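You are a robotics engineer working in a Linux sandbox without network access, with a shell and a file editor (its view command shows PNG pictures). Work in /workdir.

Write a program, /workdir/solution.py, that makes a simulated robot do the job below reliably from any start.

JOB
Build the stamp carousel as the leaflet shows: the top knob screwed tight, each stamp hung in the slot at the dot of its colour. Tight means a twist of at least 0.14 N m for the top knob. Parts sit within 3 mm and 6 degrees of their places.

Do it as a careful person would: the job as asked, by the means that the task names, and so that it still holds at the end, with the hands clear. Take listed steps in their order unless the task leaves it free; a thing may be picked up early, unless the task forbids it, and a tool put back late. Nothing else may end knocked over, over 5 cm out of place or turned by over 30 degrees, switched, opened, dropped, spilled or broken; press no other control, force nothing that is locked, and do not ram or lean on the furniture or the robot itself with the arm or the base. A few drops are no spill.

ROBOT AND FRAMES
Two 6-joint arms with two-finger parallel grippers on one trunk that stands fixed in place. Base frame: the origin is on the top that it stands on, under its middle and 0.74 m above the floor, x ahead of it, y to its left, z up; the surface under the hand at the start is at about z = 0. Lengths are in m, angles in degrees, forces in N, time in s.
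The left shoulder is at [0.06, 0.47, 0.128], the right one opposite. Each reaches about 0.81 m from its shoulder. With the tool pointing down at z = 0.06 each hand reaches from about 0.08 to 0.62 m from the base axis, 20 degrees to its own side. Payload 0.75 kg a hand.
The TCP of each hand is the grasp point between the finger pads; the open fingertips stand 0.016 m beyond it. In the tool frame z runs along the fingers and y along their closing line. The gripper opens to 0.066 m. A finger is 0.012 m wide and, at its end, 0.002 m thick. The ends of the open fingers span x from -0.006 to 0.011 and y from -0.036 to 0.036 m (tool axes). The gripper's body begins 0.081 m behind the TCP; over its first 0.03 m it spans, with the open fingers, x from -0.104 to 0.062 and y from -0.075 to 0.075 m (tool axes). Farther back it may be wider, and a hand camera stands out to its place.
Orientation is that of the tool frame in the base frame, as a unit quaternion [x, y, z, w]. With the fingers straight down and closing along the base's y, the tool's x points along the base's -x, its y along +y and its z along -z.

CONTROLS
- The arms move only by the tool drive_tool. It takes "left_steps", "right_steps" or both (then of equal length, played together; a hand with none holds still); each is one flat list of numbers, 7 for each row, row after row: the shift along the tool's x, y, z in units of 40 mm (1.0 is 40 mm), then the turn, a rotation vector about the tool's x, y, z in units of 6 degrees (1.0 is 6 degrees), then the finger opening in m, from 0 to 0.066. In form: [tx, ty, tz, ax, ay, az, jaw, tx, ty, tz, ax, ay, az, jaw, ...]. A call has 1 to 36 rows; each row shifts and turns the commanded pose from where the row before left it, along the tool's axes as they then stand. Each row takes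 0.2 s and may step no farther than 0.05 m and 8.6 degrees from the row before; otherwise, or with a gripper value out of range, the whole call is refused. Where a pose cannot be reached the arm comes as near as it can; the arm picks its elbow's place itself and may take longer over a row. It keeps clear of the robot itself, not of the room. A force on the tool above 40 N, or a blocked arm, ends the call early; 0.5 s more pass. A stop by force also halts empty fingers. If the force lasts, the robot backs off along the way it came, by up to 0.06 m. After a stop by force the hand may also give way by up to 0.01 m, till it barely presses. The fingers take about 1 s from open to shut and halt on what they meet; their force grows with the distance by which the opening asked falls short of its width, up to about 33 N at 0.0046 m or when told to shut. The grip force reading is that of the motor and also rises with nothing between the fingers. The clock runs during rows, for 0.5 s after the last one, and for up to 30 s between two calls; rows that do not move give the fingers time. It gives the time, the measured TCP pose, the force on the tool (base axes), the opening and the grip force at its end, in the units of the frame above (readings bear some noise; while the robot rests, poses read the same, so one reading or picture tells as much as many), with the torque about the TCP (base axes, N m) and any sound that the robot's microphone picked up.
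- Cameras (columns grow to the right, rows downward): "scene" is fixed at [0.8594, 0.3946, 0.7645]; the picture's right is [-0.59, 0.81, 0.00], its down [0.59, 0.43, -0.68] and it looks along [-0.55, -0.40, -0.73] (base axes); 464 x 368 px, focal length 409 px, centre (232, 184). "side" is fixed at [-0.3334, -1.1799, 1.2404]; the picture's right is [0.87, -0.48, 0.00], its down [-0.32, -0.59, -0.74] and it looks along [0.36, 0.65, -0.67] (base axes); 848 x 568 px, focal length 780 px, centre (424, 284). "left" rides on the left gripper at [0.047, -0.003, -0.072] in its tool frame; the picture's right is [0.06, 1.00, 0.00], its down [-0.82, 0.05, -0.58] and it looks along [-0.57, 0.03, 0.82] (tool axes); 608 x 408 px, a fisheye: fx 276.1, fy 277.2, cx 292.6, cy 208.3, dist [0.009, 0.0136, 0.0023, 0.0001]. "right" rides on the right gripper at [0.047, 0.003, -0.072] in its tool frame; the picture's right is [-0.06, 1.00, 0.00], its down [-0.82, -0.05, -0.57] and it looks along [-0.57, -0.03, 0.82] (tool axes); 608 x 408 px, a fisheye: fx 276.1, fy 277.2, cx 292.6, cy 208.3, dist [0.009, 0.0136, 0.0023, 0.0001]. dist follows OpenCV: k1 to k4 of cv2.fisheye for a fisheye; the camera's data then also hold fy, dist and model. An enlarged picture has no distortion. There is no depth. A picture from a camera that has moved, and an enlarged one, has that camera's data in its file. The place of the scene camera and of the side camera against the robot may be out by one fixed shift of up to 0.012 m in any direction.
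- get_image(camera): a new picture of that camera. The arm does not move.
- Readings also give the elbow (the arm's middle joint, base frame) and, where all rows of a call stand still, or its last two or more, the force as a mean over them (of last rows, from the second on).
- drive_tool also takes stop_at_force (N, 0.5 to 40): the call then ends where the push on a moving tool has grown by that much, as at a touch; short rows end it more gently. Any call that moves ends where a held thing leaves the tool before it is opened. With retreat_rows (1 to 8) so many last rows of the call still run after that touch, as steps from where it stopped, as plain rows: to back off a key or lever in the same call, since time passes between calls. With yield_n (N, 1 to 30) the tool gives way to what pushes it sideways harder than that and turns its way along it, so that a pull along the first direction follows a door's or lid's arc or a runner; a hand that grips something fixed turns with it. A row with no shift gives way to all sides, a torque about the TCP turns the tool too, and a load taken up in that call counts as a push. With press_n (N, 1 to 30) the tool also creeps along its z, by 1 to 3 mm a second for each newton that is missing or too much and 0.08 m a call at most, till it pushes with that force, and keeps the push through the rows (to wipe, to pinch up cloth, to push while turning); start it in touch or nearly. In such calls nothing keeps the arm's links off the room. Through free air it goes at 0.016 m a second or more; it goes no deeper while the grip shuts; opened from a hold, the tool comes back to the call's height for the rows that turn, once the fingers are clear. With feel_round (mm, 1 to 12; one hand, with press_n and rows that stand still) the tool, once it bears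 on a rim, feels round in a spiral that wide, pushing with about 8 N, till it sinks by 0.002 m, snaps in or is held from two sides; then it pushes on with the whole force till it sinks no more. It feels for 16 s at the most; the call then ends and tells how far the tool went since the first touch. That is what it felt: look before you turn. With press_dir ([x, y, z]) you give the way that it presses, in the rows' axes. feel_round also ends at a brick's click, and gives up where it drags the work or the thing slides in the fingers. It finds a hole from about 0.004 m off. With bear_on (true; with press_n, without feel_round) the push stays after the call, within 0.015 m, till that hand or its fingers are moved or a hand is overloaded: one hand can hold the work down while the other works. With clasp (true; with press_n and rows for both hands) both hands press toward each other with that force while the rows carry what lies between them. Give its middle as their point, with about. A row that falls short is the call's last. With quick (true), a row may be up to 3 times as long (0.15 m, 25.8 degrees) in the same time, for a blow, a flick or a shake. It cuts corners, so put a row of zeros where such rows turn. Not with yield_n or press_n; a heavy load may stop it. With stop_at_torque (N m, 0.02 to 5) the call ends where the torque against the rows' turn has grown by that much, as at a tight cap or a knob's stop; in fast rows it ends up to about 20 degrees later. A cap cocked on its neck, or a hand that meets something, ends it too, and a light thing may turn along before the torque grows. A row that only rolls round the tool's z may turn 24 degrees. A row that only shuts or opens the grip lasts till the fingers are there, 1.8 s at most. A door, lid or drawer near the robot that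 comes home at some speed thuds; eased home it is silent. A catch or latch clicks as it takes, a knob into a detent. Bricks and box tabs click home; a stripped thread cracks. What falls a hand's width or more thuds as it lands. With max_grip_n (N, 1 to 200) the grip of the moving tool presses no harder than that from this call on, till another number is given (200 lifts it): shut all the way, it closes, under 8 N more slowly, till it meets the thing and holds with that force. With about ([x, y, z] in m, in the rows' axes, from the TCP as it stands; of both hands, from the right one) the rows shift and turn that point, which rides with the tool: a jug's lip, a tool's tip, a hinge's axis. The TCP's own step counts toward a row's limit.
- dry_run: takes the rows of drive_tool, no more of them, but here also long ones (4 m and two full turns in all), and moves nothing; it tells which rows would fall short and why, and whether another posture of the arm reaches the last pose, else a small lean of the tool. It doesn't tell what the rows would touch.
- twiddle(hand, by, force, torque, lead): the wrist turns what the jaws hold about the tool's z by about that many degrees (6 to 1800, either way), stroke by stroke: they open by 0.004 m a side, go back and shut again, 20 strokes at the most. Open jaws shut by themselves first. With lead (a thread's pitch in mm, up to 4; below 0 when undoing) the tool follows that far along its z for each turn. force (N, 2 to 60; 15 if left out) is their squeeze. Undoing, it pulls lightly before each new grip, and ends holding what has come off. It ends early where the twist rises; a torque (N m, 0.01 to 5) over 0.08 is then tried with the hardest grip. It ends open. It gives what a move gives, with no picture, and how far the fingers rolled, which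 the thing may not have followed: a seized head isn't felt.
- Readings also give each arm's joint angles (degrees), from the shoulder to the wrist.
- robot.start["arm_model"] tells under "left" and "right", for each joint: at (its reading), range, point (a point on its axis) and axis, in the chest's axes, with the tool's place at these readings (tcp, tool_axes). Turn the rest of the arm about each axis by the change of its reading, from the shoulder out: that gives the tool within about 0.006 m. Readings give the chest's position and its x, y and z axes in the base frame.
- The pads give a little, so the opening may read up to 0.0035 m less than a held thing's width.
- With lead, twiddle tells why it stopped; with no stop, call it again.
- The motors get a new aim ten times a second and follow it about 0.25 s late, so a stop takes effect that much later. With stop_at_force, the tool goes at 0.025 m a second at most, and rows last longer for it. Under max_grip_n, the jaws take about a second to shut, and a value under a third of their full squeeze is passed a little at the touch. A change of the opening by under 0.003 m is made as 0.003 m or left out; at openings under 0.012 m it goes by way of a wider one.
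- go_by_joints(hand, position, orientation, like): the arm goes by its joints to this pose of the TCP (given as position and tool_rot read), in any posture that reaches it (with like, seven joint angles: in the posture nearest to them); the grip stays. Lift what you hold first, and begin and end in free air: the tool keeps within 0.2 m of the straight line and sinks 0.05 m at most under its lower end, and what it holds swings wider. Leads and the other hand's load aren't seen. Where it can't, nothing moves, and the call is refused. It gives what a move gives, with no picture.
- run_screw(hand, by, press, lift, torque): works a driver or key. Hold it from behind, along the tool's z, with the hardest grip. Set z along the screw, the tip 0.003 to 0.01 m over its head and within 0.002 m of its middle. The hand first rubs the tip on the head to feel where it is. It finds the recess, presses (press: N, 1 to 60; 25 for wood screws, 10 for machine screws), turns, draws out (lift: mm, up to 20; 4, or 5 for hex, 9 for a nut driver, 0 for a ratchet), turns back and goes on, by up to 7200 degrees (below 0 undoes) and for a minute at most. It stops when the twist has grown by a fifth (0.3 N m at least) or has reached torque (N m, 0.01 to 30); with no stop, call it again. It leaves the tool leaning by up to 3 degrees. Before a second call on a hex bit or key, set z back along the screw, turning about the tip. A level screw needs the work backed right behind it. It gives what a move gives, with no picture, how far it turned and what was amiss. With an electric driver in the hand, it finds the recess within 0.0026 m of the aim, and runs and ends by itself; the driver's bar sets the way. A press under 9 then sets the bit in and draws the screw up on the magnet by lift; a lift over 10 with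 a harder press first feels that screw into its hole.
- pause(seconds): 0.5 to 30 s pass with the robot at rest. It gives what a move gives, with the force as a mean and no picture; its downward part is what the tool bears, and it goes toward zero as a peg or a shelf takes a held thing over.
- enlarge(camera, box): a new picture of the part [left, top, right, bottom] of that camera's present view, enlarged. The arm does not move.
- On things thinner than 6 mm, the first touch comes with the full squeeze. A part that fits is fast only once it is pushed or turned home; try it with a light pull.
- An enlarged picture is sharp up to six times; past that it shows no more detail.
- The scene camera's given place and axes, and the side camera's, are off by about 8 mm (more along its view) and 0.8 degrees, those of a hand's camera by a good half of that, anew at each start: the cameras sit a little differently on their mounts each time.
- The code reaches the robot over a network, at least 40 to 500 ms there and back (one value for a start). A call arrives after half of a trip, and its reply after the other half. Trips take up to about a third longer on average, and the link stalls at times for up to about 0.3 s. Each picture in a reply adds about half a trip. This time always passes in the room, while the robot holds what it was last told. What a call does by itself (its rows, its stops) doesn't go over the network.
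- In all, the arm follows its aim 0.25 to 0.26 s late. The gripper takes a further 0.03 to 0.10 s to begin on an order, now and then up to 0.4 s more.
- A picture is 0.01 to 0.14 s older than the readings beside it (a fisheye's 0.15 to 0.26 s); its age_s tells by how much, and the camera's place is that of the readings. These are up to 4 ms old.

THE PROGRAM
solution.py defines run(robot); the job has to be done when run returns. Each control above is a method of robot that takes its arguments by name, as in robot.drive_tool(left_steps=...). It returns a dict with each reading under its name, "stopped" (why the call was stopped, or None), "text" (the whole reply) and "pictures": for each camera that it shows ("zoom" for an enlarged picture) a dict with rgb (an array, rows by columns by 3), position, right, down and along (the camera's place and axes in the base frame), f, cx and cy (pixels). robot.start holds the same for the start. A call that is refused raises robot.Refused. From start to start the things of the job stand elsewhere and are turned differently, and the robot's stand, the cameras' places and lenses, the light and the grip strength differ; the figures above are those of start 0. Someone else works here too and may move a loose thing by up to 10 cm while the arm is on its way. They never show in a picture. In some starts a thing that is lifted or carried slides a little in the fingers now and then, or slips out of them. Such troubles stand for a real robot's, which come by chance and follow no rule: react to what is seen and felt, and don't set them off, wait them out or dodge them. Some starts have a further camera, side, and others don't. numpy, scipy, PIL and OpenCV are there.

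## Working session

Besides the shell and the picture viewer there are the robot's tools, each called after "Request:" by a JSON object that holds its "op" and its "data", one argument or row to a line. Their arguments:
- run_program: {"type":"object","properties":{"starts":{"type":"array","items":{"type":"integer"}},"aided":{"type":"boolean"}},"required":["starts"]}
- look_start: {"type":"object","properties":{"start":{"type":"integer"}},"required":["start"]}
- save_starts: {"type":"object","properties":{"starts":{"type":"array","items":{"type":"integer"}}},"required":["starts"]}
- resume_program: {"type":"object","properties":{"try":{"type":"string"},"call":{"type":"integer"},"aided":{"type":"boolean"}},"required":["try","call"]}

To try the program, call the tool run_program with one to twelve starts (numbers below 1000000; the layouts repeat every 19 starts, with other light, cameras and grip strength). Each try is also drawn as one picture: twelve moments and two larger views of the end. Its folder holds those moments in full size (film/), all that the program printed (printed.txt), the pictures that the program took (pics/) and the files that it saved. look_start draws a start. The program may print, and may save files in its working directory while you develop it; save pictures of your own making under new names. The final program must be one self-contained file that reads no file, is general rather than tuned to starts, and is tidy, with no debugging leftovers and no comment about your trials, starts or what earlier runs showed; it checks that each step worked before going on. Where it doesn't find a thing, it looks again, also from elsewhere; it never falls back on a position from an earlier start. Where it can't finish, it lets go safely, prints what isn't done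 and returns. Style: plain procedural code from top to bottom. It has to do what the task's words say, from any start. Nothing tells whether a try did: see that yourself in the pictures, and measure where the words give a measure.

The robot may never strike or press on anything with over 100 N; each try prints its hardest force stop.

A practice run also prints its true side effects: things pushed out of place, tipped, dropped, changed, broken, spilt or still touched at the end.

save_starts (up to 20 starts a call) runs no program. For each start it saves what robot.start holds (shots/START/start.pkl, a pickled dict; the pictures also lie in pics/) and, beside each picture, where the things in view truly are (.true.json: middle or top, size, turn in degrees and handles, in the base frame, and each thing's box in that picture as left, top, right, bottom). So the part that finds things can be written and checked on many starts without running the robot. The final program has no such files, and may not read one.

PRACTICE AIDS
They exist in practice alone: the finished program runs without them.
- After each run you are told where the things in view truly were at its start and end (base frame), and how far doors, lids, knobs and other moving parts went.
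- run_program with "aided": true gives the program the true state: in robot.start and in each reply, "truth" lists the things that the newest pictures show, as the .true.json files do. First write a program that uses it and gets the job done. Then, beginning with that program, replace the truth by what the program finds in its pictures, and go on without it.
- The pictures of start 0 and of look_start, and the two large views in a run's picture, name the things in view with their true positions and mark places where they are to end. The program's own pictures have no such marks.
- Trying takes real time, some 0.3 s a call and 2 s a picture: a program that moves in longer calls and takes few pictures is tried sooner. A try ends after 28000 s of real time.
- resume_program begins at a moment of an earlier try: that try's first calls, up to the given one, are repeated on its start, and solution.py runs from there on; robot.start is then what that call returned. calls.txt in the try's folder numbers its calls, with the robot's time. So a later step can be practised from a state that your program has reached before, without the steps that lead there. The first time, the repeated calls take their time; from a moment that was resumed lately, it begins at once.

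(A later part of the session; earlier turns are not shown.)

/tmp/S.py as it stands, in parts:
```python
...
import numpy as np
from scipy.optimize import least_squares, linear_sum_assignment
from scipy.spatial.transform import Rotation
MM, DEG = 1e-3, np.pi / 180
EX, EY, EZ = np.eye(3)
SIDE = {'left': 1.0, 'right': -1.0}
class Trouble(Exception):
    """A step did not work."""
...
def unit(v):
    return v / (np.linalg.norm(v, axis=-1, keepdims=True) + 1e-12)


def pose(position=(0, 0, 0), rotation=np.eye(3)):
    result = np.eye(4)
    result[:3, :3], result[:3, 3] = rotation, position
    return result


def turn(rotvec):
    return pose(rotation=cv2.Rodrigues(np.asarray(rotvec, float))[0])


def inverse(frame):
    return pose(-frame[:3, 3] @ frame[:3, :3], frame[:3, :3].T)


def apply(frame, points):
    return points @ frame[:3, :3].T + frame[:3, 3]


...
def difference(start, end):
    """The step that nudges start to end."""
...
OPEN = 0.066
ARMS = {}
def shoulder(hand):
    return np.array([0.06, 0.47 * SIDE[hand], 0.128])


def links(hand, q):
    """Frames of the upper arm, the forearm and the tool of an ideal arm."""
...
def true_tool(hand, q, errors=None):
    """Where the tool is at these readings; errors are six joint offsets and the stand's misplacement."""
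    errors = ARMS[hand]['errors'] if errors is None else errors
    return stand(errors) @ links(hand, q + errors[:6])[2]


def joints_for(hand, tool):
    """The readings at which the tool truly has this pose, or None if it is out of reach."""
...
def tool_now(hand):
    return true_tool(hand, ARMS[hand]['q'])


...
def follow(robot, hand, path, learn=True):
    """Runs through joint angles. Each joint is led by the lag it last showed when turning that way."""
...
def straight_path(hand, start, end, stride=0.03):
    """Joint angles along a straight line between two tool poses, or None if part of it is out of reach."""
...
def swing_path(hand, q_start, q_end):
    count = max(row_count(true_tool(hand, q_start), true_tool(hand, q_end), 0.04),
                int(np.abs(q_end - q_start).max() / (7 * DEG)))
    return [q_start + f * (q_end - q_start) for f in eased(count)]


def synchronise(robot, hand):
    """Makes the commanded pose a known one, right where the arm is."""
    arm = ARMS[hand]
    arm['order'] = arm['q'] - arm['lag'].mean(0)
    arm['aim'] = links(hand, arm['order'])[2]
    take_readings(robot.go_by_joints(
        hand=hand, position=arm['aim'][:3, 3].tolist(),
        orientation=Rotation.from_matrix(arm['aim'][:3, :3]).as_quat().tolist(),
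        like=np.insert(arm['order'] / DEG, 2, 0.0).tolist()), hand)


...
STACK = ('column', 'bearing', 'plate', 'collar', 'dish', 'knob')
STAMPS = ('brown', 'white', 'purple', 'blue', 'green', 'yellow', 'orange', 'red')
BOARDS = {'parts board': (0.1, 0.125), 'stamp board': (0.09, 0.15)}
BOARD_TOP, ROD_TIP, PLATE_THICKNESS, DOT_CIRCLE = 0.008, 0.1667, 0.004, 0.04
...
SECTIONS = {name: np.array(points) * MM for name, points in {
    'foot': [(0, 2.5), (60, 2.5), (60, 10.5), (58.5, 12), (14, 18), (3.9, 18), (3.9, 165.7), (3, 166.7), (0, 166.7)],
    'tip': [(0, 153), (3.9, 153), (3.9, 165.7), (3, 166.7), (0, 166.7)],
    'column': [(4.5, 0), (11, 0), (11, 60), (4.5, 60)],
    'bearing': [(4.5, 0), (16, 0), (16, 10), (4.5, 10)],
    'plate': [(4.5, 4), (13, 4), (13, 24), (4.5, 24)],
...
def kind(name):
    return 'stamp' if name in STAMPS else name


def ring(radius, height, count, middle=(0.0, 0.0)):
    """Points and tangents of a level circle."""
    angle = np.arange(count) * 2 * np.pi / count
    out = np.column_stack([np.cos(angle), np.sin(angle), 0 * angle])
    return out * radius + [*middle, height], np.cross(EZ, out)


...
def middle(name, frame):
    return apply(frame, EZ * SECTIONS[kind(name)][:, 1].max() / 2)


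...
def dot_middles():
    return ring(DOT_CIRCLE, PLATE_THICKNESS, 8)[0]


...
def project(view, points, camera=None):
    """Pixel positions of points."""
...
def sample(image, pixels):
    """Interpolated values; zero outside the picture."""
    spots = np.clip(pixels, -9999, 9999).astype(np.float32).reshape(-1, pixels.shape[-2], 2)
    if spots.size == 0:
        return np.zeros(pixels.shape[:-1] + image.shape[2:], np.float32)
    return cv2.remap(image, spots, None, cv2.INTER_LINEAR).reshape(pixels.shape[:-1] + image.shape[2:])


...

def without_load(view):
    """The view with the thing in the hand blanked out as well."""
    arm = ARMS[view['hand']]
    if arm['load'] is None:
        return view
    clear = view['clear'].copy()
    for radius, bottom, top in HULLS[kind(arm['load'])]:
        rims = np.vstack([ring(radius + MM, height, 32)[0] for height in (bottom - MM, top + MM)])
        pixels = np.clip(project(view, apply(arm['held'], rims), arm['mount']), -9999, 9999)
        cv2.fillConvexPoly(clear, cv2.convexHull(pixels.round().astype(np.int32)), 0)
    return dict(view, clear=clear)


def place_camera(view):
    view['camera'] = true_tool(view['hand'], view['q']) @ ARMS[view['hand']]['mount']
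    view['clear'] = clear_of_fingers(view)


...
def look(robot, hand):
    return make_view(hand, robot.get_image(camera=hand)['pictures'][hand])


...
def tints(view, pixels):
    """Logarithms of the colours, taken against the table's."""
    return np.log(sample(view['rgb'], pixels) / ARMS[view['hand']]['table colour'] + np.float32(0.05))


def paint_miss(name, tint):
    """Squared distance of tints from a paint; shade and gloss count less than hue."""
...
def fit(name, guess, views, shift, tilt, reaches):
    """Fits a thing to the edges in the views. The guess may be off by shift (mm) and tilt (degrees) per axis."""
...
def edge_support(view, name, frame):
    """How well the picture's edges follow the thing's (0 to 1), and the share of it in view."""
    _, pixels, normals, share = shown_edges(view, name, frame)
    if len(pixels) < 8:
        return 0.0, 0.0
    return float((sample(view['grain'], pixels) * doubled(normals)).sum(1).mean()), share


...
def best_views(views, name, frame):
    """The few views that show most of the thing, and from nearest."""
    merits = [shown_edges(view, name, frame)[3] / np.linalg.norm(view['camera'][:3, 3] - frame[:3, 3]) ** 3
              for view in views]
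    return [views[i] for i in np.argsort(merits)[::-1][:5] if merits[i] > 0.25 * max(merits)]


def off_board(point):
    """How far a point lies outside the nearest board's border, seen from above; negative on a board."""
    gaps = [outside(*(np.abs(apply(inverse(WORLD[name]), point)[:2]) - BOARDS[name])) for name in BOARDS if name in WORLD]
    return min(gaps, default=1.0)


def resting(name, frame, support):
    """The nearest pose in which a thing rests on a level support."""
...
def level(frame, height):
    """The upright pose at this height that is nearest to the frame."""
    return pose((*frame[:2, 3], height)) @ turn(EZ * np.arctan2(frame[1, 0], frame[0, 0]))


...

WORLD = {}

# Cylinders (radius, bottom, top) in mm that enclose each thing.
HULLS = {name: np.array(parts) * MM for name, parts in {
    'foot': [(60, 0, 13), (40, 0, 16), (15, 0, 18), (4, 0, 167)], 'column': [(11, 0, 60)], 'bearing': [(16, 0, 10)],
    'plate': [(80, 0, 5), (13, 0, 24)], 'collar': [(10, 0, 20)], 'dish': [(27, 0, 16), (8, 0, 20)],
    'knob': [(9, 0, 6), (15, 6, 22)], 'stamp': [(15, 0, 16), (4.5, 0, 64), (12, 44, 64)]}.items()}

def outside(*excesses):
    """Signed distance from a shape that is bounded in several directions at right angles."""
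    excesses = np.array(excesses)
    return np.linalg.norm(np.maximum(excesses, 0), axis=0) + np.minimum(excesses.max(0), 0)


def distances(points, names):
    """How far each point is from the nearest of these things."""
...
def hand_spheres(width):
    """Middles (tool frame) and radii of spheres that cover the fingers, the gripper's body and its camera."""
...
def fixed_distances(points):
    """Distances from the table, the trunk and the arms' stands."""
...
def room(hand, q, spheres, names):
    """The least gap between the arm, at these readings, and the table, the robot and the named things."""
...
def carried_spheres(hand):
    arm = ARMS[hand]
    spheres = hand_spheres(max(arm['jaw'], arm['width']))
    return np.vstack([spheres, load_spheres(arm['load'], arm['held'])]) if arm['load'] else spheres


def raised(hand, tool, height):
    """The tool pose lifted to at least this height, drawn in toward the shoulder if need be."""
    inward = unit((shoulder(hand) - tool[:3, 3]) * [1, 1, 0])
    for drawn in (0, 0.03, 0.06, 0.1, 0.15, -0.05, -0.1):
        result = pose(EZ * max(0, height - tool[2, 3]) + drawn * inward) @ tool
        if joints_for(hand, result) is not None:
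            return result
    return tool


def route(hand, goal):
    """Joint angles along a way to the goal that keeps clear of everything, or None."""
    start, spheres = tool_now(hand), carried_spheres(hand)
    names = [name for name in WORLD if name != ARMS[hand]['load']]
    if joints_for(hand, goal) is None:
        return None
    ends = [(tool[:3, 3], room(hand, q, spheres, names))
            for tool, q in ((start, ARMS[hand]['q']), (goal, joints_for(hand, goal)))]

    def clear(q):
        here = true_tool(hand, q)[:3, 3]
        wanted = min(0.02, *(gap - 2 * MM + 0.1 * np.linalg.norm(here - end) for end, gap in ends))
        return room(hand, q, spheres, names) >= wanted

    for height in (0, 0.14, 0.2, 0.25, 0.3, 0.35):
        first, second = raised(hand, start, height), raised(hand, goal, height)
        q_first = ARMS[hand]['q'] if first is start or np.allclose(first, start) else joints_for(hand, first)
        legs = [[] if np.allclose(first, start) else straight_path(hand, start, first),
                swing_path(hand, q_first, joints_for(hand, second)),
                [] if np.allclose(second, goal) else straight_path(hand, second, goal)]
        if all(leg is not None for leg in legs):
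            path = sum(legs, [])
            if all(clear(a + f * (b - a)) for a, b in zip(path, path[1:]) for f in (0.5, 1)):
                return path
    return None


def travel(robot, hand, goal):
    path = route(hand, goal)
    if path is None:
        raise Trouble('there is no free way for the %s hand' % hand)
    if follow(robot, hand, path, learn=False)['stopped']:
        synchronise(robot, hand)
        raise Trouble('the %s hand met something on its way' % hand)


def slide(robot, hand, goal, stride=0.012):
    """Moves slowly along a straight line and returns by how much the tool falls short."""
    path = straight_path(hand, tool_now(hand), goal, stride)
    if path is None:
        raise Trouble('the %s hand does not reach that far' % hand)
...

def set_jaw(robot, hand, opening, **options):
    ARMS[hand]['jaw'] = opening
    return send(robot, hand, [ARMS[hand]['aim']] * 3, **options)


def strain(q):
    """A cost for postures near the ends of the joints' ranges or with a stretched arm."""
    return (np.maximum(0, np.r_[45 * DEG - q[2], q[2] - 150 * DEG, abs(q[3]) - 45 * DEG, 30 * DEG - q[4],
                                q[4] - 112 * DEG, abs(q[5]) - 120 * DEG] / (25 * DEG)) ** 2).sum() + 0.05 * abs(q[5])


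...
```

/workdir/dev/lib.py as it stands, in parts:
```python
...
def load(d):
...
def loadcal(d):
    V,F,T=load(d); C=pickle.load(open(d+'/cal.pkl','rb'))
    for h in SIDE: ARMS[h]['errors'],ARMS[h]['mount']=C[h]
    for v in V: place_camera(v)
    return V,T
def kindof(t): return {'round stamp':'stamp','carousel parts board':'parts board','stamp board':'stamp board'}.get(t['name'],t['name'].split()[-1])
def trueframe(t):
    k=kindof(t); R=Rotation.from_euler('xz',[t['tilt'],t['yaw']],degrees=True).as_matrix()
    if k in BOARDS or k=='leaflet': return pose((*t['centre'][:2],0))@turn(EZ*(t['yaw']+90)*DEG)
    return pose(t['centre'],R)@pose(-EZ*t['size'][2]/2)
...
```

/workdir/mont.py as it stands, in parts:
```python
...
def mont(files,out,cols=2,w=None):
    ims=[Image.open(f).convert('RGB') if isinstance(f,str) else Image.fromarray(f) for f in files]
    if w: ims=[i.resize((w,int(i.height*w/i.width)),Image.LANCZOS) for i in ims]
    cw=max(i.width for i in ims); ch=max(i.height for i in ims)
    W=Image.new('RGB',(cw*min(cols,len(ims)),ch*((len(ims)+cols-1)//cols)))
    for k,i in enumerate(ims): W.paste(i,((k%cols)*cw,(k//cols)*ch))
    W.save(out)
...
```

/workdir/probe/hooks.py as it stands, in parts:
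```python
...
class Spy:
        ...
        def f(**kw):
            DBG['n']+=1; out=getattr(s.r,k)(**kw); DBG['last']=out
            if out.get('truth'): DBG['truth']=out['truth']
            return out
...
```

View /workdir/pics/a.png

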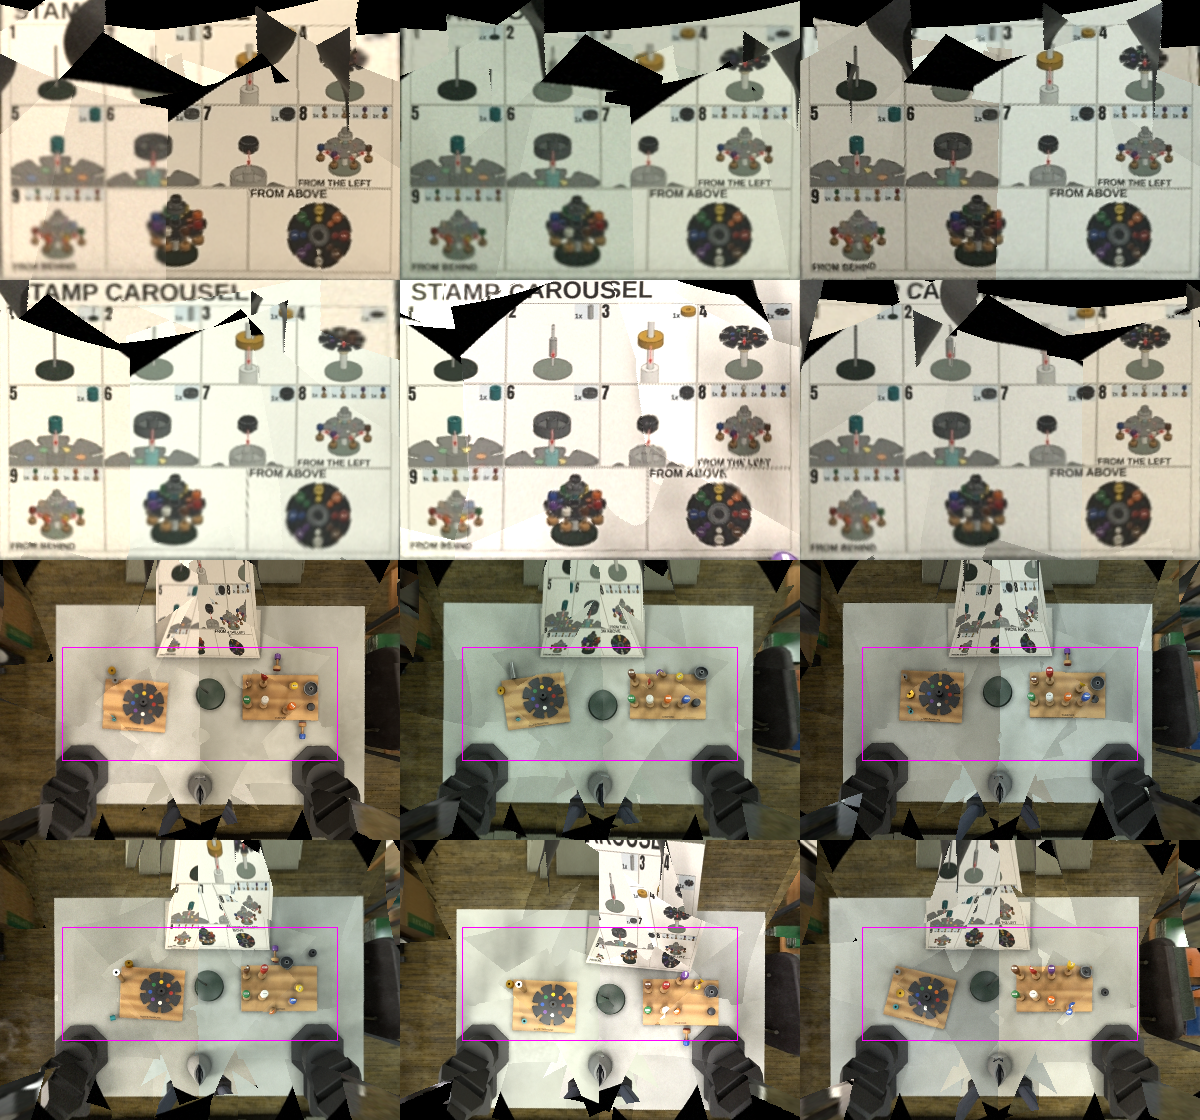

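```bash
cd /workdir && python - <<'E'
import re
def sub(f,a,b,n=1):
    s=open(f).read(); assert s.count(a)>=1,(f,a); open(f,'w').write(s.replace(a,b) if n==0 else s.replace(a,b,n))
sub('src/a_base.py',"from scipy.optimize import least_squares, linear_sum_assignment","from scipy.optimize import linear_sum_assignment")
sub('src/b_arm.py','''def synchronise(robot, hand):
    """Makes the commanded pose a known one, right where the arm is."""
    arm = ARMS[hand]
    arm['order'] = arm['q'] - arm['lag'].mean(0)
    arm['aim'] = links(hand, arm['order'])[2]
''','''def guess_aim(hand):
    """Estimates the commanded pose after a call that has moved it by itself."""
    arm = ARMS[hand]
    arm['order'] = arm['q'] - arm['lag'].mean(0)
    arm['aim'] = links(hand, arm['order'])[2]


def synchronise(robot, hand):
    """Makes the commanded pose a known one, right where the arm is."""
    arm = ARMS[hand]
    guess_aim(hand)
''')
s=open('src/d_vision.py').read()
a=s.index('def without_load'); b=s.index('def place_camera')
s=s[:a]+'''def without(view, names):
    """The view with these things blanked out as well."""
    clear = view['clear'].copy()
    for name in names:
        for radius, bottom, top in HULLS[kind(name)]:
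            rims = np.vstack([ring(radius + MM, height, 32)[0] for height in (bottom - MM, top + MM)])
            pixels = np.clip(project(view, apply(frame_of(name), rims)), -9999, 9999)
            cv2.fillConvexPoly(clear, cv2.convexHull(pixels.round().astype(np.int32)), 0)
    return dict(view, clear=clear)


'''+s[b:]
open('src/d_vision.py','w').write(s)
s=open('src/g_room.py').read()
a=s.index('def route'); b=s.index('def set_jaw')
s=s[:a]+'''def route(hand, goal):
    """Joint angles along a way to the goal that keeps clear of everything, or None."""
    start, spheres = tool_now(hand), carried_spheres(hand)
    if joints_for(hand, goal) is None:
        return None
    ends = [(tool[:3, 3], room(hand, q, spheres, WORLD))
            for tool, q in ((start, ARMS[hand]['q']), (goal, joints_for(hand, goal)))]

    def clear(q):
        here = true_tool(hand, q)[:3, 3]
        wanted = min(0.02, *(gap - 2 * MM + 0.1 * np.linalg.norm(here - end) for end, gap in ends))
        return room(hand, q, spheres, WORLD) >= wanted

    least = max(start[2, 3], goal[2, 3]) - 5 * MM
    if np.linalg.norm(goal[:2, 3] - start[:2, 3]) > 0.06 and ARMS[hand]['load'] != 'foot':
        least = max(least, LOOSE_THINGS_TOP + max(tool[2, 3] - apply(tool, spheres[:, :3])[:, 2].min()
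                                                  for tool in (start, goal)))
    for height in np.arange(least, 0.37, 0.04):
        first, second = raised(hand, start, height), raised(hand, goal, height)
        legs = [[] if first is start else straight_path(hand, start, first),
                swing_path(hand, ARMS[hand]['q'] if first is start else joints_for(hand, first), joints_for(hand, second)),
                [] if second is goal else straight_path(hand, second, goal)]
        if all(leg is not None for leg in legs):
            path = sum(legs, [])
            if all(clear(a + f * (b - a)) for a, b in zip(path, path[1:]) for f in (0.5, 1)):
                return path
    return None


def run_path(robot, hand, path, learn):
    if path is None:
        raise Trouble('there is no free way for the %s hand' % hand)
    if follow(robot, hand, path, learn)['stopped']:
        guess_aim(hand)
        raise Trouble('the %s hand met something on its way' % hand)


def travel(robot, hand, goal):
    run_path(robot, hand, route(hand, goal), False)


def slide(robot, hand, goal, stride=0.012, learn=True):
    """Moves slowly along a straight line and returns by how much the tool falls short."""
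    run_path(robot, hand, straight_path(hand, tool_now(hand), goal, stride), learn)
    return difference(tool_now(hand), goal)


def settle(robot, hand, goal, tolerance):
    """Slides to the goal, and again until the tool is over it within the tolerance."""
    for _ in range(4):
        short = slide(robot, hand, goal)
        if np.linalg.norm(short[:2]) < tolerance and abs(short[2]) < 1.2 * MM:
            break


'''+s[b:]
s=s.replace('''    """The tool pose lifted to at least this height, drawn in toward the shoulder if need be."""
    inward = unit((shoulder(hand) - tool[:3, 3]) * [1, 1, 0])
    for drawn in (0, 0.03, 0.06, 0.1, 0.15, -0.05, -0.1):
        result = pose(EZ * max(0, height - tool[2, 3]) + drawn * inward) @ tool
''','''    """The tool pose lifted to at least this height, drawn in toward the shoulder if need be."""
    inward = unit((shoulder(hand) - tool[:3, 3]) * [1, 1, 0])
    for drawn in (0, 0.03, 0.06, 0.1, 0.15, -0.05, -0.1) if height > tool[2, 3] else ():
        result = pose(EZ * (height - tool[2, 3]) + drawn * inward) @ tool
''')
s=s.replace('''WORLD = {}
''','''WORLD = {}  # The pose of each thing that is known and not in a hand.
LOOSE_THINGS_TOP = 0.09
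''')
s=s.replace('''def outside(''','''def frame_of(name):
    for hand, arm in ARMS.items():
        if arm['load'] == name:
            return tool_now(hand) @ arm['held']
    return WORLD[name]


def outside(''',1)
open('src/g_room.py','w').write(s)
E
git init -q . 2>/dev/null; mv src/i_survey.py src/h_survey.py; rm src/h_hands.py
cat > src/i_carousel.py <<'E'
# ---------------------------------------------------------------- the carousel

SEATS = {'column': 0.018, 'bearing': 0.078, 'plate': 0.088, 'collar': 0.112, 'dish': 0.132, 'knob': 0.152}
HANG_RADIUS, HEAD_UNDERSIDE = 0.0618, 0.044
FITTED = []  # The parts that are on the carousel.
SLOTS = {}  # For each stamp, the number of its slot, counted from the plate's x.


def place_of(name):
    if name in STAMPS:
        return WORLD['plate'] @ turn(EZ * SLOTS[name] * 45 * DEG) @ pose((HANG_RADIUS, 0, PLATE_THICKNESS - HEAD_UNDERSIDE))
    place = pose((*WORLD['foot'][:2, 3], SEATS[name]))
    return place @ pose(rotation=WORLD[name][:3, :3]) if name == 'plate' and name in FITTED else place


def move_carousel(point):
    """Notes that the rod stands at this point, with everything that is on it."""
    WORLD['foot'] = pose((*point[:2], 0))
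    for name in FITTED:
        WORLD[name] = place_of(name)


def dot_misses(plate, views):
    """For each stamp and slot, how far the dot's colour is from the stamp's; zero where no view shows the dot."""
    misses = np.zeros((len(STAMPS), 8))
    for slot, dot in enumerate(dot_middles()):
        shown = []
        for view in views:
            pixels = project(view, apply(plate, ring(3.5 * MM, 0, 10)[0] + dot))
            shown += list(tints(view, pixels)[sample(view['clear'], pixels) > 0.9])
        if len(shown) > 5:
            misses[:, slot] = [np.log(1 + paint_miss(name, np.median(shown, axis=0))) for name in STAMPS]
    return misses


def read_dots(plate, views):
    misses = dot_misses(plate, views)
    if not misses.any(0).all():
        raise Trouble('not all dots of the plate can be seen')
    SLOTS.update(zip(STAMPS, linear_sum_assignment(misses)[1]))


def fit_plate(view):
    """The pose of the plate on the rod, however far it has turned, and the quality of the fit."""
    view = without(view, [name for name in FITTED[3:] + [ARMS[view['hand']]['load']] if name])
    fits = [fit('plate', WORLD['plate'] @ turn(EZ * angle * DEG), [view], (8, 8, 2), (0.7, 0.7, 10), (8, 5, 3, 2, 1.2, 0.7))
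            for angle in (0, -15, 15)]
    plate = max(fits, key=lambda frame: edge_support(view, 'plate', frame)[0])
    misses = dot_misses(plate, [view])
    turned = np.argmin([sum(misses[k, (SLOTS[name] + step) % 8] for k, name in enumerate(STAMPS)) for step in range(8)])
    return edge_support(view, 'plate', plate)[0], plate @ turn(EZ * turned * 45 * DEG)


def check_carousel(robot, hand):
    """Looks where the carousel stands, and returns the picture and the pose of the part that it went by."""
    view = look(robot, hand)
    if 'plate' in FITTED:
        merit, frame = fit_plate(view)
    else:
        masked = without(view, [name for name in FITTED + [ARMS[hand]['load']] if name])
        frame = fit('foot', WORLD['foot'], [masked], (10, 10, 1.5), 0.5, (8, 5, 3, 2, 1.2, 0.7))
        merit = edge_support(masked, 'foot', frame)[0]
    if merit < 0.45:
        raise Trouble('the carousel is not where it was')
    if 'plate' in FITTED:
        WORLD['plate'] = level(frame, SEATS['plate'])
    move_carousel(frame[:3, 3])
    return view, frame


E
cat > src/j_plan.py <<'E'
# ---------------------------------------------------------------- choosing grips

# Where the pads take each thing: height on its axis, radius there, and how far the fingertips reach past (mm).
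GRIPS = {name: np.array(grip) * MM for name, grip in {
    'foot': (150, 4, 8), 'column': (56, 11, 7), 'bearing': (6.5, 16, 5), 'plate': (16, 13, 7), 'collar': (12, 10, 7),
    'dish': (10, 27, 7), 'knob': (12, 15, 8), 'stamp': (55, 12, 7)}.items()}
LEANS = np.array([0, -15, 15, -28, 28, -42, 42, -55, 55, -70, 70, -90, 90, -125, 125, -138, 138]) * DEG
EITHER_WAY_UP = ('column', 'bearing', 'collar')
STAND_OFF, LIFT, SLOT_RUN = 0.06, EZ * 0.025, 0.038


def hold(name, lean):
    """The thing's pose in the tool's frame when the fingers come at it leaning by this much from its axis."""
    height, _, depth = GRIPS[kind(name)]
    if abs(lean) < 60 * DEG:
        depth = min(depth, (height - 2.2 * MM - 5 * MM * abs(np.sin(lean))) / np.cos(lean))
    across = 0.0 if name == 'knob' and lean == 0 else 0.0038
    return pose((across, 0, 0.016 - depth)) @ turn(-EY * (np.pi + lean)) @ pose(-EZ * height)


def opening_for(name):
    return min(OPEN, 2 * GRIPS[kind(name)][1] + 0.018)


def flipped(name, frame):
    return frame @ pose(EZ * SECTIONS[name][:, 1].max()) @ turn(EX * np.pi)


def best_pose(hand, name, frame, held, shifts=(LIFT,), penalty=lambda tool: 0):
    """The cost and the pose of the tool that holds the thing at the frame most easily, in any spin about its axis.

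    The tool must also be able to back off, and to take the thing along each of the shifts."""
    spheres, names = hand_spheres(opening_for(name)), [other for other in WORLD if other != name]
    options = []
    for spin in np.arange(0, 360, 15) * DEG + np.arctan2(frame[2, 1], frame[2, 0]):
        tool = frame @ turn(EZ * spin) @ inverse(held)
        if abs(tool[2, 1]) < 0.3 and tool[2, 2] < -0.3 and joints_for(hand, tool) is not None:
            stops = [tool @ pose(-EZ * STAND_OFF * f) for f in (0, 0.3, 1)] + [pose(shift) @ tool for shift in shifts]
            qs = [joints_for(hand, stop) for stop in stops]
            if all(q is not None for q in qs):
                options.append((max(strain(q) for q in qs) + 8 * tool[2, 1] ** 2 + penalty(tool), tool, qs))
    best = np.inf, None
    for cost, tool, qs in sorted(options, key=lambda option: option[0]):
        if cost < best[0] and room(hand, qs[0], spheres, names) > 1.5 * MM:
            points = np.vstack([apply(true_tool(hand, q), spheres[:, :3]) for q in qs[:2]])
            gap = (distances(points, [other for other in names if other not in BOARDS]) - np.tile(spheres[:, 3], 2)).min()
            cost += max(0, 1 - gap / 0.012) ** 2
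            if cost < best[0] and all(room(hand, q, spheres, names) > 1.5 * MM for q in qs[1:]):
                best = cost, tool
    return best


def fitting_pose(hand, name, held):
    """The cost and the pose of the tool that holds the part in its place."""
    place = place_of(name)
    if name in STAMPS:
        outward = place[:3, 0]
        return best_pose(hand, name, place, held, [EZ * 0.008, EZ * 0.008 + outward * SLOT_RUN],
                         lambda tool: 0.5 * (tool[:3, 1] @ outward) ** 2)
    return best_pose(hand, name, place, held, [EZ * (ROD_TIP + 0.025 - place[2, 3])])


def clearance(spot, names):
    return distances(spot + np.outer([0.005, 0.05, 0.1], EZ), names).min()


def free_spots(name):
    """A few roomy spots on the table or a board, well apart, where the thing can be put down."""
    radius = SECTIONS[kind(name)][:, 0].max() if name != 'plate' else 0.08
    names, spots = [other for other in WORLD if other != name and other not in BOARDS], []
    for x in np.arange(0.14, 0.52, 0.015):
        for y in np.arange(-0.5, 0.51, 0.015):
            spot, border = np.array([x, y, 0.0]), off_board(np.array([x, y, 0.0]))
            gap = min(clearance(spot, names), fixed_distances((spot + EZ * 0.1)[None])[0] - 0.03) - radius
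            if abs(border) > radius + 0.02 and gap > 0.03:
                reach = min(np.linalg.norm((spot - shoulder(hand))[:2]) for hand in SIDE)
                spots.append((min(gap, 0.08) + min(abs(border), 0.05) - 0.3 * abs(reach - 0.38),
                              spot + EZ * BOARD_TOP * (border < 0)))
    result = []
    for _, spot in sorted(spots, key=lambda pair: -pair[0]):
        if all(np.linalg.norm(spot - other) > 0.13 for other in result):
            result.append(spot)
    return result[:6]


def ways_to_hold(name, frame, leans=LEANS):
    """The cost and tool pose of each grip (hand, lean) that works on the thing at the frame."""
    ways = {(hand, lean): best_pose(hand, name, frame, hold(name, lean)) for hand in SIDE for lean in leans
            if np.linalg.norm(frame[:3, 3] - shoulder(hand)) < 0.75}
    return {grip: way for grip, way in ways.items() if way[1] is not None}


def cheapest(first, second):
    """The cost and the grip of the easiest carry between two sets of ways."""
    return min(((first[grip][0] + second[grip][0] + 0.3 * np.sin(grip[1]) ** 2, grip) for grip in first if grip in second),
               default=(np.inf, None))


def next_carry(name):
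    """The next grip on the way to the part's place: (hand, tool pose, rest). rest is where it has to be put
    down for a new grip, or None if this grip will do."""
    leans = [0] if name == 'knob' else [lean for lean in LEANS if abs(lean) < 45 * DEG]
    goal = {(hand, lean): fitting_pose(hand, name, hold(name, lean)) for hand in SIDE for lean in leans}
    goal = {grip: way for grip, way in goal.items() if way[1] is not None}
    if not goal:
        raise Trouble('no hand reaches the place of the ' + name)
    starts = [WORLD[name]] + ([flipped(name, WORLD[name])] if name in EITHER_WAY_UP else [])
    starts = [(frame, ways_to_hold(name, frame)) for frame in starts]
    onward = [(0.0, None, goal)]
    for stage in ('upright', 'lying', None):
        cost, frame, ways, grip, rest = min(
            ((further + carry[0], frame, ways, carry[1], rest) for frame, ways in starts
             for further, rest, there in onward for carry in [cheapest(ways, there)]), key=lambda option: option[0])
        if cost < 3 or stage is None and np.isfinite(cost):
            WORLD[name] = frame
            return grip[0], ways[grip][1], rest
        if stage == 'upright':
            spots = free_spots(name)
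            rests = [pose(spot) for spot in spots]
        elif stage == 'lying' and name not in ('plate', 'bearing'):
            rests = [resting(name, pose(spot) @ turn(EZ * angle) @ pose(EZ * 0.01) @ turn(EY * np.pi / 2)
                             @ pose(-EZ * SECTIONS[kind(name)][:, 1].max() / 2), spot[2])
                     for spot in spots[:4] for angle in np.arange(8) * 45 * DEG]
        else:
            rests = []
        for rest in rests:
            ways = ways_to_hold(name, rest)
            onward.append((1.2 + min(further + cheapest(ways, there)[0] for further, _, there in onward), rest, ways))
    raise Trouble('there is no way to take the ' + name)


E
cat > t31.py <<'E'
from dev.lib import *
import S
for d in sorted(glob.glob('runs/009*'+(sys.argv[1:]+[''])[0])):
    C=pickle.load(open(d+'/cal.pkl','rb')); WORLD.clear(); WORLD.update(pickle.load(open(d+'/world.pkl','rb'))); FITTED.clear()
    for h in SIDE: ARMS[h]=dict(errors=C[h][0],load=None)
    SLOTS.update({n:(-k+3)%8 for k,n in enumerate(STAMPS)})
    move_carousel([.24,-.055]); out=[]
    for n in STACK+STAMPS:
        t0=time.time(); s=n+':'
        for i in range(4):
            try: h,tool,rest=next_carry(n)
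            except Trouble as e: s+=str(e); break
            held=inverse(tool)@WORLD[n]; lean=np.degrees(np.arctan2(held[0,2],-held[2,2]))
            s+=f'{h[0]}{lean:.0f}'
            if rest is None: s+='(%.1f)'%fitting_pose(h,n,held)[0]; break
            s+='>%s%d,%d>'%('U' if rest[2,2]>.5 else 'L',rest[0,3]*100,rest[1,3]*100); WORLD[n]=rest
        WORLD[n]=place_of(n); FITTED.append(n); out.append(s+('[%ds]'%(time.time()-t0) if time.time()-t0>3 else ''))
    print(d[-2:],' '.join(out),flush=True)
E
timeout 550 python t31.py
```

```text
19 column:l-28(0.1) bearing:l-15(0.0) plate:l-15(0.0) collar:l-15(0.2) dish:r-0(0.0) knob:r-0(0.1) brown:r-0(0.7) white:r-0(0.7) purple:there is no way to take the purple[4s] blue:there is no way to take the blue[4s] green:r-0(0.6) yellow:r-0(0.6) orange:r-0(0.6) red:r-0(0.6)
21 column:l-42(0.1) bearing:l-15(0.0) plate:l-15(0.0) collar:l-15(0.2) dish:r-0(0.0) knob:r-0(0.1) brown:r-0(0.7) white:r-0(0.7) purple:r-0(0.7) blue:r-0(0.7) green:r-0(0.6) yellow:r-0(0.6) orange:r-0(0.6) red:r-0(0.6)
22 column:l-28(0.1) bearing:l-15(0.0) plate:l-15(0.0) collar:l-15(0.2) dish:r-0(0.0) knob:r-0(0.1) brown:r-0(0.7) white:r-0(0.7) purple:r-125>L44,-45>r42(1.3)[5s] blue:r-0(0.7) green:r-0(0.6) yellow:r-0(0.6) orange:r-0(0.6) red:r-0(0.6)
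25 column:l-28(0.1) bearing:l-28(0.0) plate:l-15(0.0) collar:l-55>U44,34>l-15(0.2)[3s] dish:r-28(0.0) knob:there is no way to take the knob[4s] brown:r-0(0.7) white:r-0(0.7) purple:there is no way to take the purple[4s] blue:r-0(0.7) green:r-0(0.6) yellow:r-0(0.6) orange:r-0(0.6) red:r-0(0.6)
26 column:l-28(0.1) bearing:l-15(0.0) plate:l-15(0.0) collar:l-15(0.2) dish:r-0(0.0) knob:r-0(0.1) brown:r-0(0.7) white:r-0(0.7) purple:r-0(0.7) blue:there is no way to take the blue[4s] green:r-0(0.6) yellow:r-0(0.6) orange:r-0(0.6) red:r-0(0.6)
29 column:l-28(0.1) bearing:l-15(0.0) plate:l-15(0.0) collar:l-15(0.2) dish:r-0(0.0) knob:there is no way to take the knob[4s] brown:r-0(0.7) white:r-0(0.7) purple:r-0(0.7) blue:r-0(0.7) green:there is no way to take the green[4s] yellow:r-0(0.6) orange:r-0(0.6) red:r-0(0.6)
30 column:l42(0.5) bearing:l-15(0.0) plate:l-15(0.0) collar:l-15(0.2) dish:r-0(0.0) knob:r-0(0.1) brown:r-0(0.7) white:r-0(0.7) purple:r-0(0.7) blue:r-0(0.7) green:r-0(0.6) yellow:r-125>L44,-43>r42(1.0)[4s] orange:r-0(0.6) red:r-0(0.6)
31 column:l-28(0.1) bearing:l-15(0.0) plate:l-15(0.0) collar:l-15(0.2) dish:r-0(0.0) knob:r-0(0.1) brown:r-0(0.7) white:r-0(0.7) purple:r-0(0.7) blue:r-0(0.7) green:r-0(0.6) yellow:r-0(0.6) orange:r-0(0.6) red:r-0(0.6)
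33 column:l-28(0.1) bearing:l-15(0.0) plate:l-15(0.0) collar:l-15(0.2) dish:r-0(0.0) knob:r-0(0.1) brown:r-0(0.7) white:r-0(0.7) purple:r-0(0.7) blue:r-0(0.7) green:r-0(0.6) yellow:r-0(0.6) orange:r-0(0.6) red:r-0(0.6)
35 column:l-28(0.1) bearing:l-15(0.0) plate:l-15(0.0) collar:l-15(0.2) dish:r-0(0.0) knob:r-0(0.1) brown:r-0(0.7) white:r-0(0.7) purple:r-0(0.7) blue:r-0(0.7) green:r15(0.8) yellow:r-70>U45,-33>r-0(0.6) orange:r-0(0.6) red:r-0(0.6)
```

```bash
cd /workdir && python - <<'E'
s=open('src/j_plan.py').read()
s=s.replace('''    if abs(lean) < 60 * DEG:
        depth = min(depth, (height - 2.2 * MM - 5 * MM * abs(np.sin(lean))) / np.cos(lean))
''','''    to_end = height if abs(lean) < 90 * DEG else SECTIONS[kind(name)][:, 1].max() - height
    depth = min(depth, (to_end - 2.2 * MM - 5 * MM * abs(np.sin(lean))) / max(abs(np.cos(lean)), 0.5))
''')
open('src/j_plan.py','w').write(s)
E
cat > t32.py <<'E'
from dev.lib import *
for d,n in (('19','purple'),('19','blue'),('25','purple'),('26','blue'),('29','green'),('25','knob')):
    d='runs/009_start'+d
    C=pickle.load(open(d+'/cal.pkl','rb')); WORLD.clear(); WORLD.update(pickle.load(open(d+'/world.pkl','rb'))); FITTED.clear()
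    for h in SIDE: ARMS[h]=dict(errors=C[h][0],load=None)
    move_carousel([.24,-.055]); f=WORLD[n]
    print(n,middle(n,f)/MM,f[:3,2],{(h[0],round(l/DEG)):round(c,1) for (h,l),(c,t) in ways_to_hold(n,f).items()}); print('   ',[tuple(np.round(s/MM).astype(int).tolist()) for s in free_spots(n)])
E
python t32.py
```

```text
purple [ 486.89 -310.31   13.14] [ 1.   -0.06 -0.07] {('r', -90): np.float64(0.5)}
    [(440, 475, 0), (140, 100, 0), (140, -140, 0), (485, -500, 0), (275, 85, 0), (485, -365, 0)]
blue [ 216.9  -408.72   13.07] [-1.   -0.   -0.07] {}
    [(440, 475, 0), (140, 100, 0), (140, -140, 0), (485, -500, 0), (275, 85, 0), (470, 265, 0)]
purple [ 441.42 -301.11   13.  ] [ 1.   -0.03 -0.06] {}
    [(440, 475, 0), (140, -140, 0), (140, 100, 0), (470, 340, 0), (500, -380, 0), (365, -95, 0)]
blue [ 114.8  -346.49   13.61] [-1.    0.03 -0.07] {}
    [(440, -470, 0), (440, 475, 0), (410, 325, 0), (140, -125, 0), (395, 190, 0), (155, 55, 0)]
green [267.25 -90.62  40.13] [-0.  0.  1.] {('l', -42): np.float64(0.7), ('l', 42): np.float64(0.4), ('l', -55): np.float64(0.3), ('r', -15): np.float64(0.7), ('r', 15): np.float64(0.2), ('r', -28): np.float64(0.0), ('r', 28): np.float64(0.0), ('r', -42): np.float64(0.1), ('r', 42): np.float64(0.0), ('r', 55): np.float64(0.5), ('r', -70): np.float64(7.0)}
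    [(440, -470, 0), (440, 475, 0), (230, 130, 0), (140, -140, 0), (470, -335, 0), (365, 130, 0)]
knob [ 444.87 -448.32   10.76] [-0.  0. -1.] {('r', 125): np.float64(0.9), ('r', -138): np.float64(0.0), ('r', 138): np.float64(0.3)}
    [(440, 475, 0), (440, -500, 0), (140, -140, 0), (140, 100, 0), (470, 340, 0), (500, -380, 0)]
```

```bash
cd /workdir && cat > t33.py <<'E'
from dev.lib import *
ims=[]
for d,n in (('26','blue'),('19','blue'),('25','purple')):
    d='runs/009_start'+d; V,T=loadcal(d); W=pickle.load(open(d+'/world.pkl','rb'))
    for v in best_views(V,n,W[n])[:2]:
        im=np.clip(v['rgb']*1.5,0,255).astype(np.uint8)
        for r,z in ((.105,0),(.105,.025),(.075,.025),(.075,.1),(.075,.18)):
            for u in project(v,ring(r,z,90,shoulder('right')[:2])[0]): cv2.circle(im,tuple(np.clip(u,-999,999).astype(int).tolist()),1,(255,0,255),-1)
        ims.append(im)
mont(ims,'pics/a.png',2)
import json
s=pickle.load(open('shots/0/start.pkl','rb')); print([j['range'] for j in s['arm_model']['right']['joints']] if 'joints' in s['arm_model']['right'] else s['arm_model']['right'])
E
python t33.py
```

```text
{'at': [30.46, -7.38, 0.0, 88.07, 0.05, 100.04, 30.3], 'range': [[-175.0, 175.0], [-104.0, 70.0], [0.0, 0.0], [2.0, 178.0], [-175.0, 175.0], [-105.0, 126.0], [-175.0, 175.0]], 'point': [[0.06, -0.47, -0.048], [0.06, -0.47, 0.0], [0.06, -0.47, 0.0], [0.0777, -0.4596, 0.3052], [0.2478, -0.3595, 0.3375], [0.3329, -0.3095, 0.3537], [0.3317, -0.3101, 0.249]], 'axis': [[0.0, 0.0, 1.0], [-0.5069, 0.862, 0.0], [0.0, 0.0, 0.0], [-0.5069, 0.862, 0.0], [0.8507, 0.5002, 0.1618], [-0.507, 0.862, 0.0008], [-0.0114, -0.0058, -0.9999]], 'slides': [False, False, False, False, False, False, False], 'tcp': [0.3307, -0.3107, 0.154], 'tool_axes': [[-0.9999, -0.0021, 0.0106], [-0.0022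, 1.0, -0.0057], [-0.0106, -0.0058, -0.9999]]}
```

View /workdir/pics/a.png

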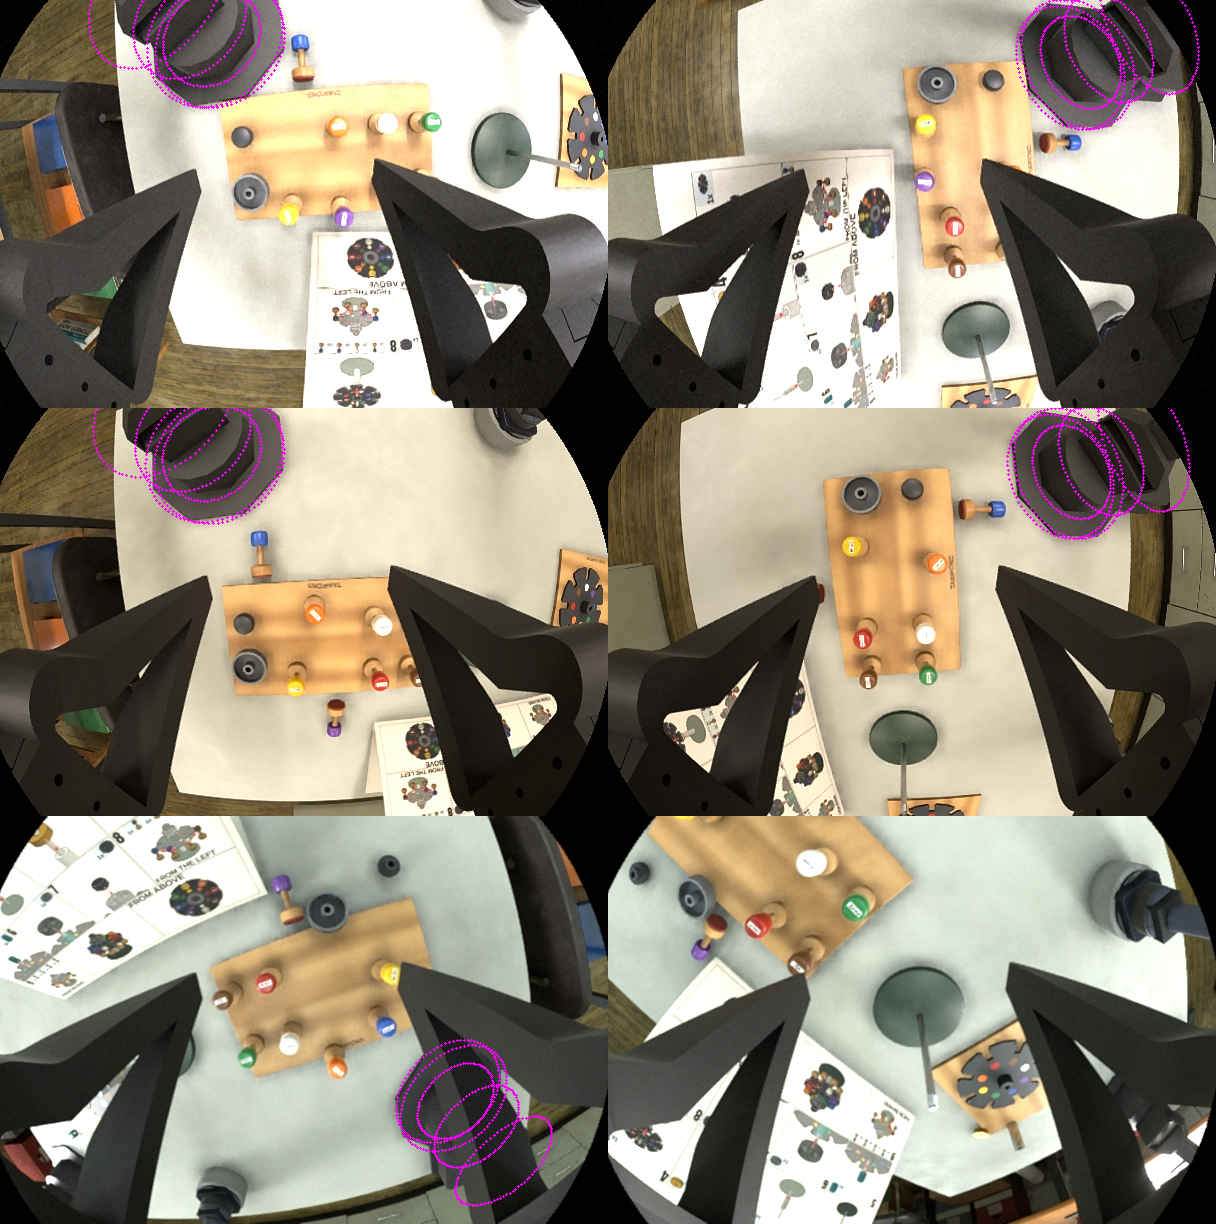

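```bash
cd /workdir && cat > t34.py <<'E'
from dev.lib import *
import json
for s in range(19):
    T={}
    for f in glob.glob(f'shots/{s}/**/*.true.json',recursive=True):
        j=json.load(open(f)); j=j if isinstance(j,list) else j.get('things',j)
        for t in j: T[t['name']+str(t['centre'])]=t
    T=list(T.values()); st=np.array([t['centre'][:2] for t in T if kindof(t) in('stamp','dish','knob')]); WORLD.clear()
    for t in T:
        if kindof(t) in BOARDS or kindof(t)=='leaflet': WORLD[kindof(t)]=trueframe(t)
    foot=[t['centre'][:2] for t in T if kindof(t)=='foot'][0]
    out=[]
    for reach in (.45,.47,.49):
        best=(-1,)
        for x in np.arange(.2,.34,.005):
            y=-.47+np.sqrt(reach**2-(x-.06)**2); p=np.array([x,y,0])
            g=min(np.linalg.norm(st-p[:2],axis=1).min()-.13,off_board(p)-.065)
            if g>best[0]: best=(g,x,y,np.linalg.norm(st-p[:2],axis=1).min(),off_board(p))
        out.append(' '.join('%d'%(v*1000) for v in best))
    print(s,foot,len(st),'|'.join(out))
E
python t34.py
```

```text
0 [0.365, -0.04] 10 61 200 -42 191 143|78 200 -21 208 162|96 200 0 226 181
1 [0.265, 0.01] 10 -28 200 -42 101 1000|-7 200 -21 122 1000|12 200 0 142 1000
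2 [0.365, 0.01] 10 25 200 -42 155 101|40 200 -21 170 118|55 200 0 185 136
3 [0.365, 0.01] 10 25 200 -42 155 202|40 200 -21 170 181|55 200 0 185 161
4 [0.365, 0.01] 10 25 200 -42 155 176|40 200 -21 170 156|55 200 0 185 136
5 [0.365, 0.01] 10 25 200 -42 155 101|40 200 -21 170 118|55 200 0 185 136
6 [0.315, -0.04] 10 35 200 -42 165 128|54 200 -21 184 149|73 200 0 203 170
7 [0.265, -0.04] 10 20 200 -42 150 1000|41 200 -21 171 1000|62 200 0 192 1000
8 [0.315, -0.04] 10 35 200 -42 165 1000|54 200 -21 184 1000|73 200 0 203 1000
9 [0.315, -0.04] 10 35 200 -42 165 1000|54 200 -21 184 1000|73 200 0 203 1000
10 [0.315, 0.06] 10 -44 200 -42 85 31|-30 200 -21 99 50|-14 200 0 115 71
11 [0.365, 0.01] 10 25 200 -42 155 101|40 200 -21 170 118|55 200 0 185 136
12 [0.265, -0.04] 10 20 200 -42 150 1000|41 200 -21 171 1000|62 200 0 192 1000
13 [0.265, -0.04] 10 20 200 -42 150 127|41 200 -21 171 148|62 200 0 192 169
14 [0.365, -0.09] 10 37 280 -77 169 102|37 310 -72 170 102|39 340 -67 175 104
15 [0.365, 0.01] 10 25 200 -42 155 101|40 200 -21 170 118|55 200 0 185 136
16 [0.315, 0.01] 10 -8 200 -42 121 1000|9 200 -21 139 1000|27 200 0 157 1000
17 [0.265, -0.04] 10 20 200 -42 150 1000|41 200 -21 171 1000|62 200 0 192 1000
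18 [0.365, 0.01] 10 25 200 -42 155 101|40 200 -21 170 118|55 200 0 185 136
```

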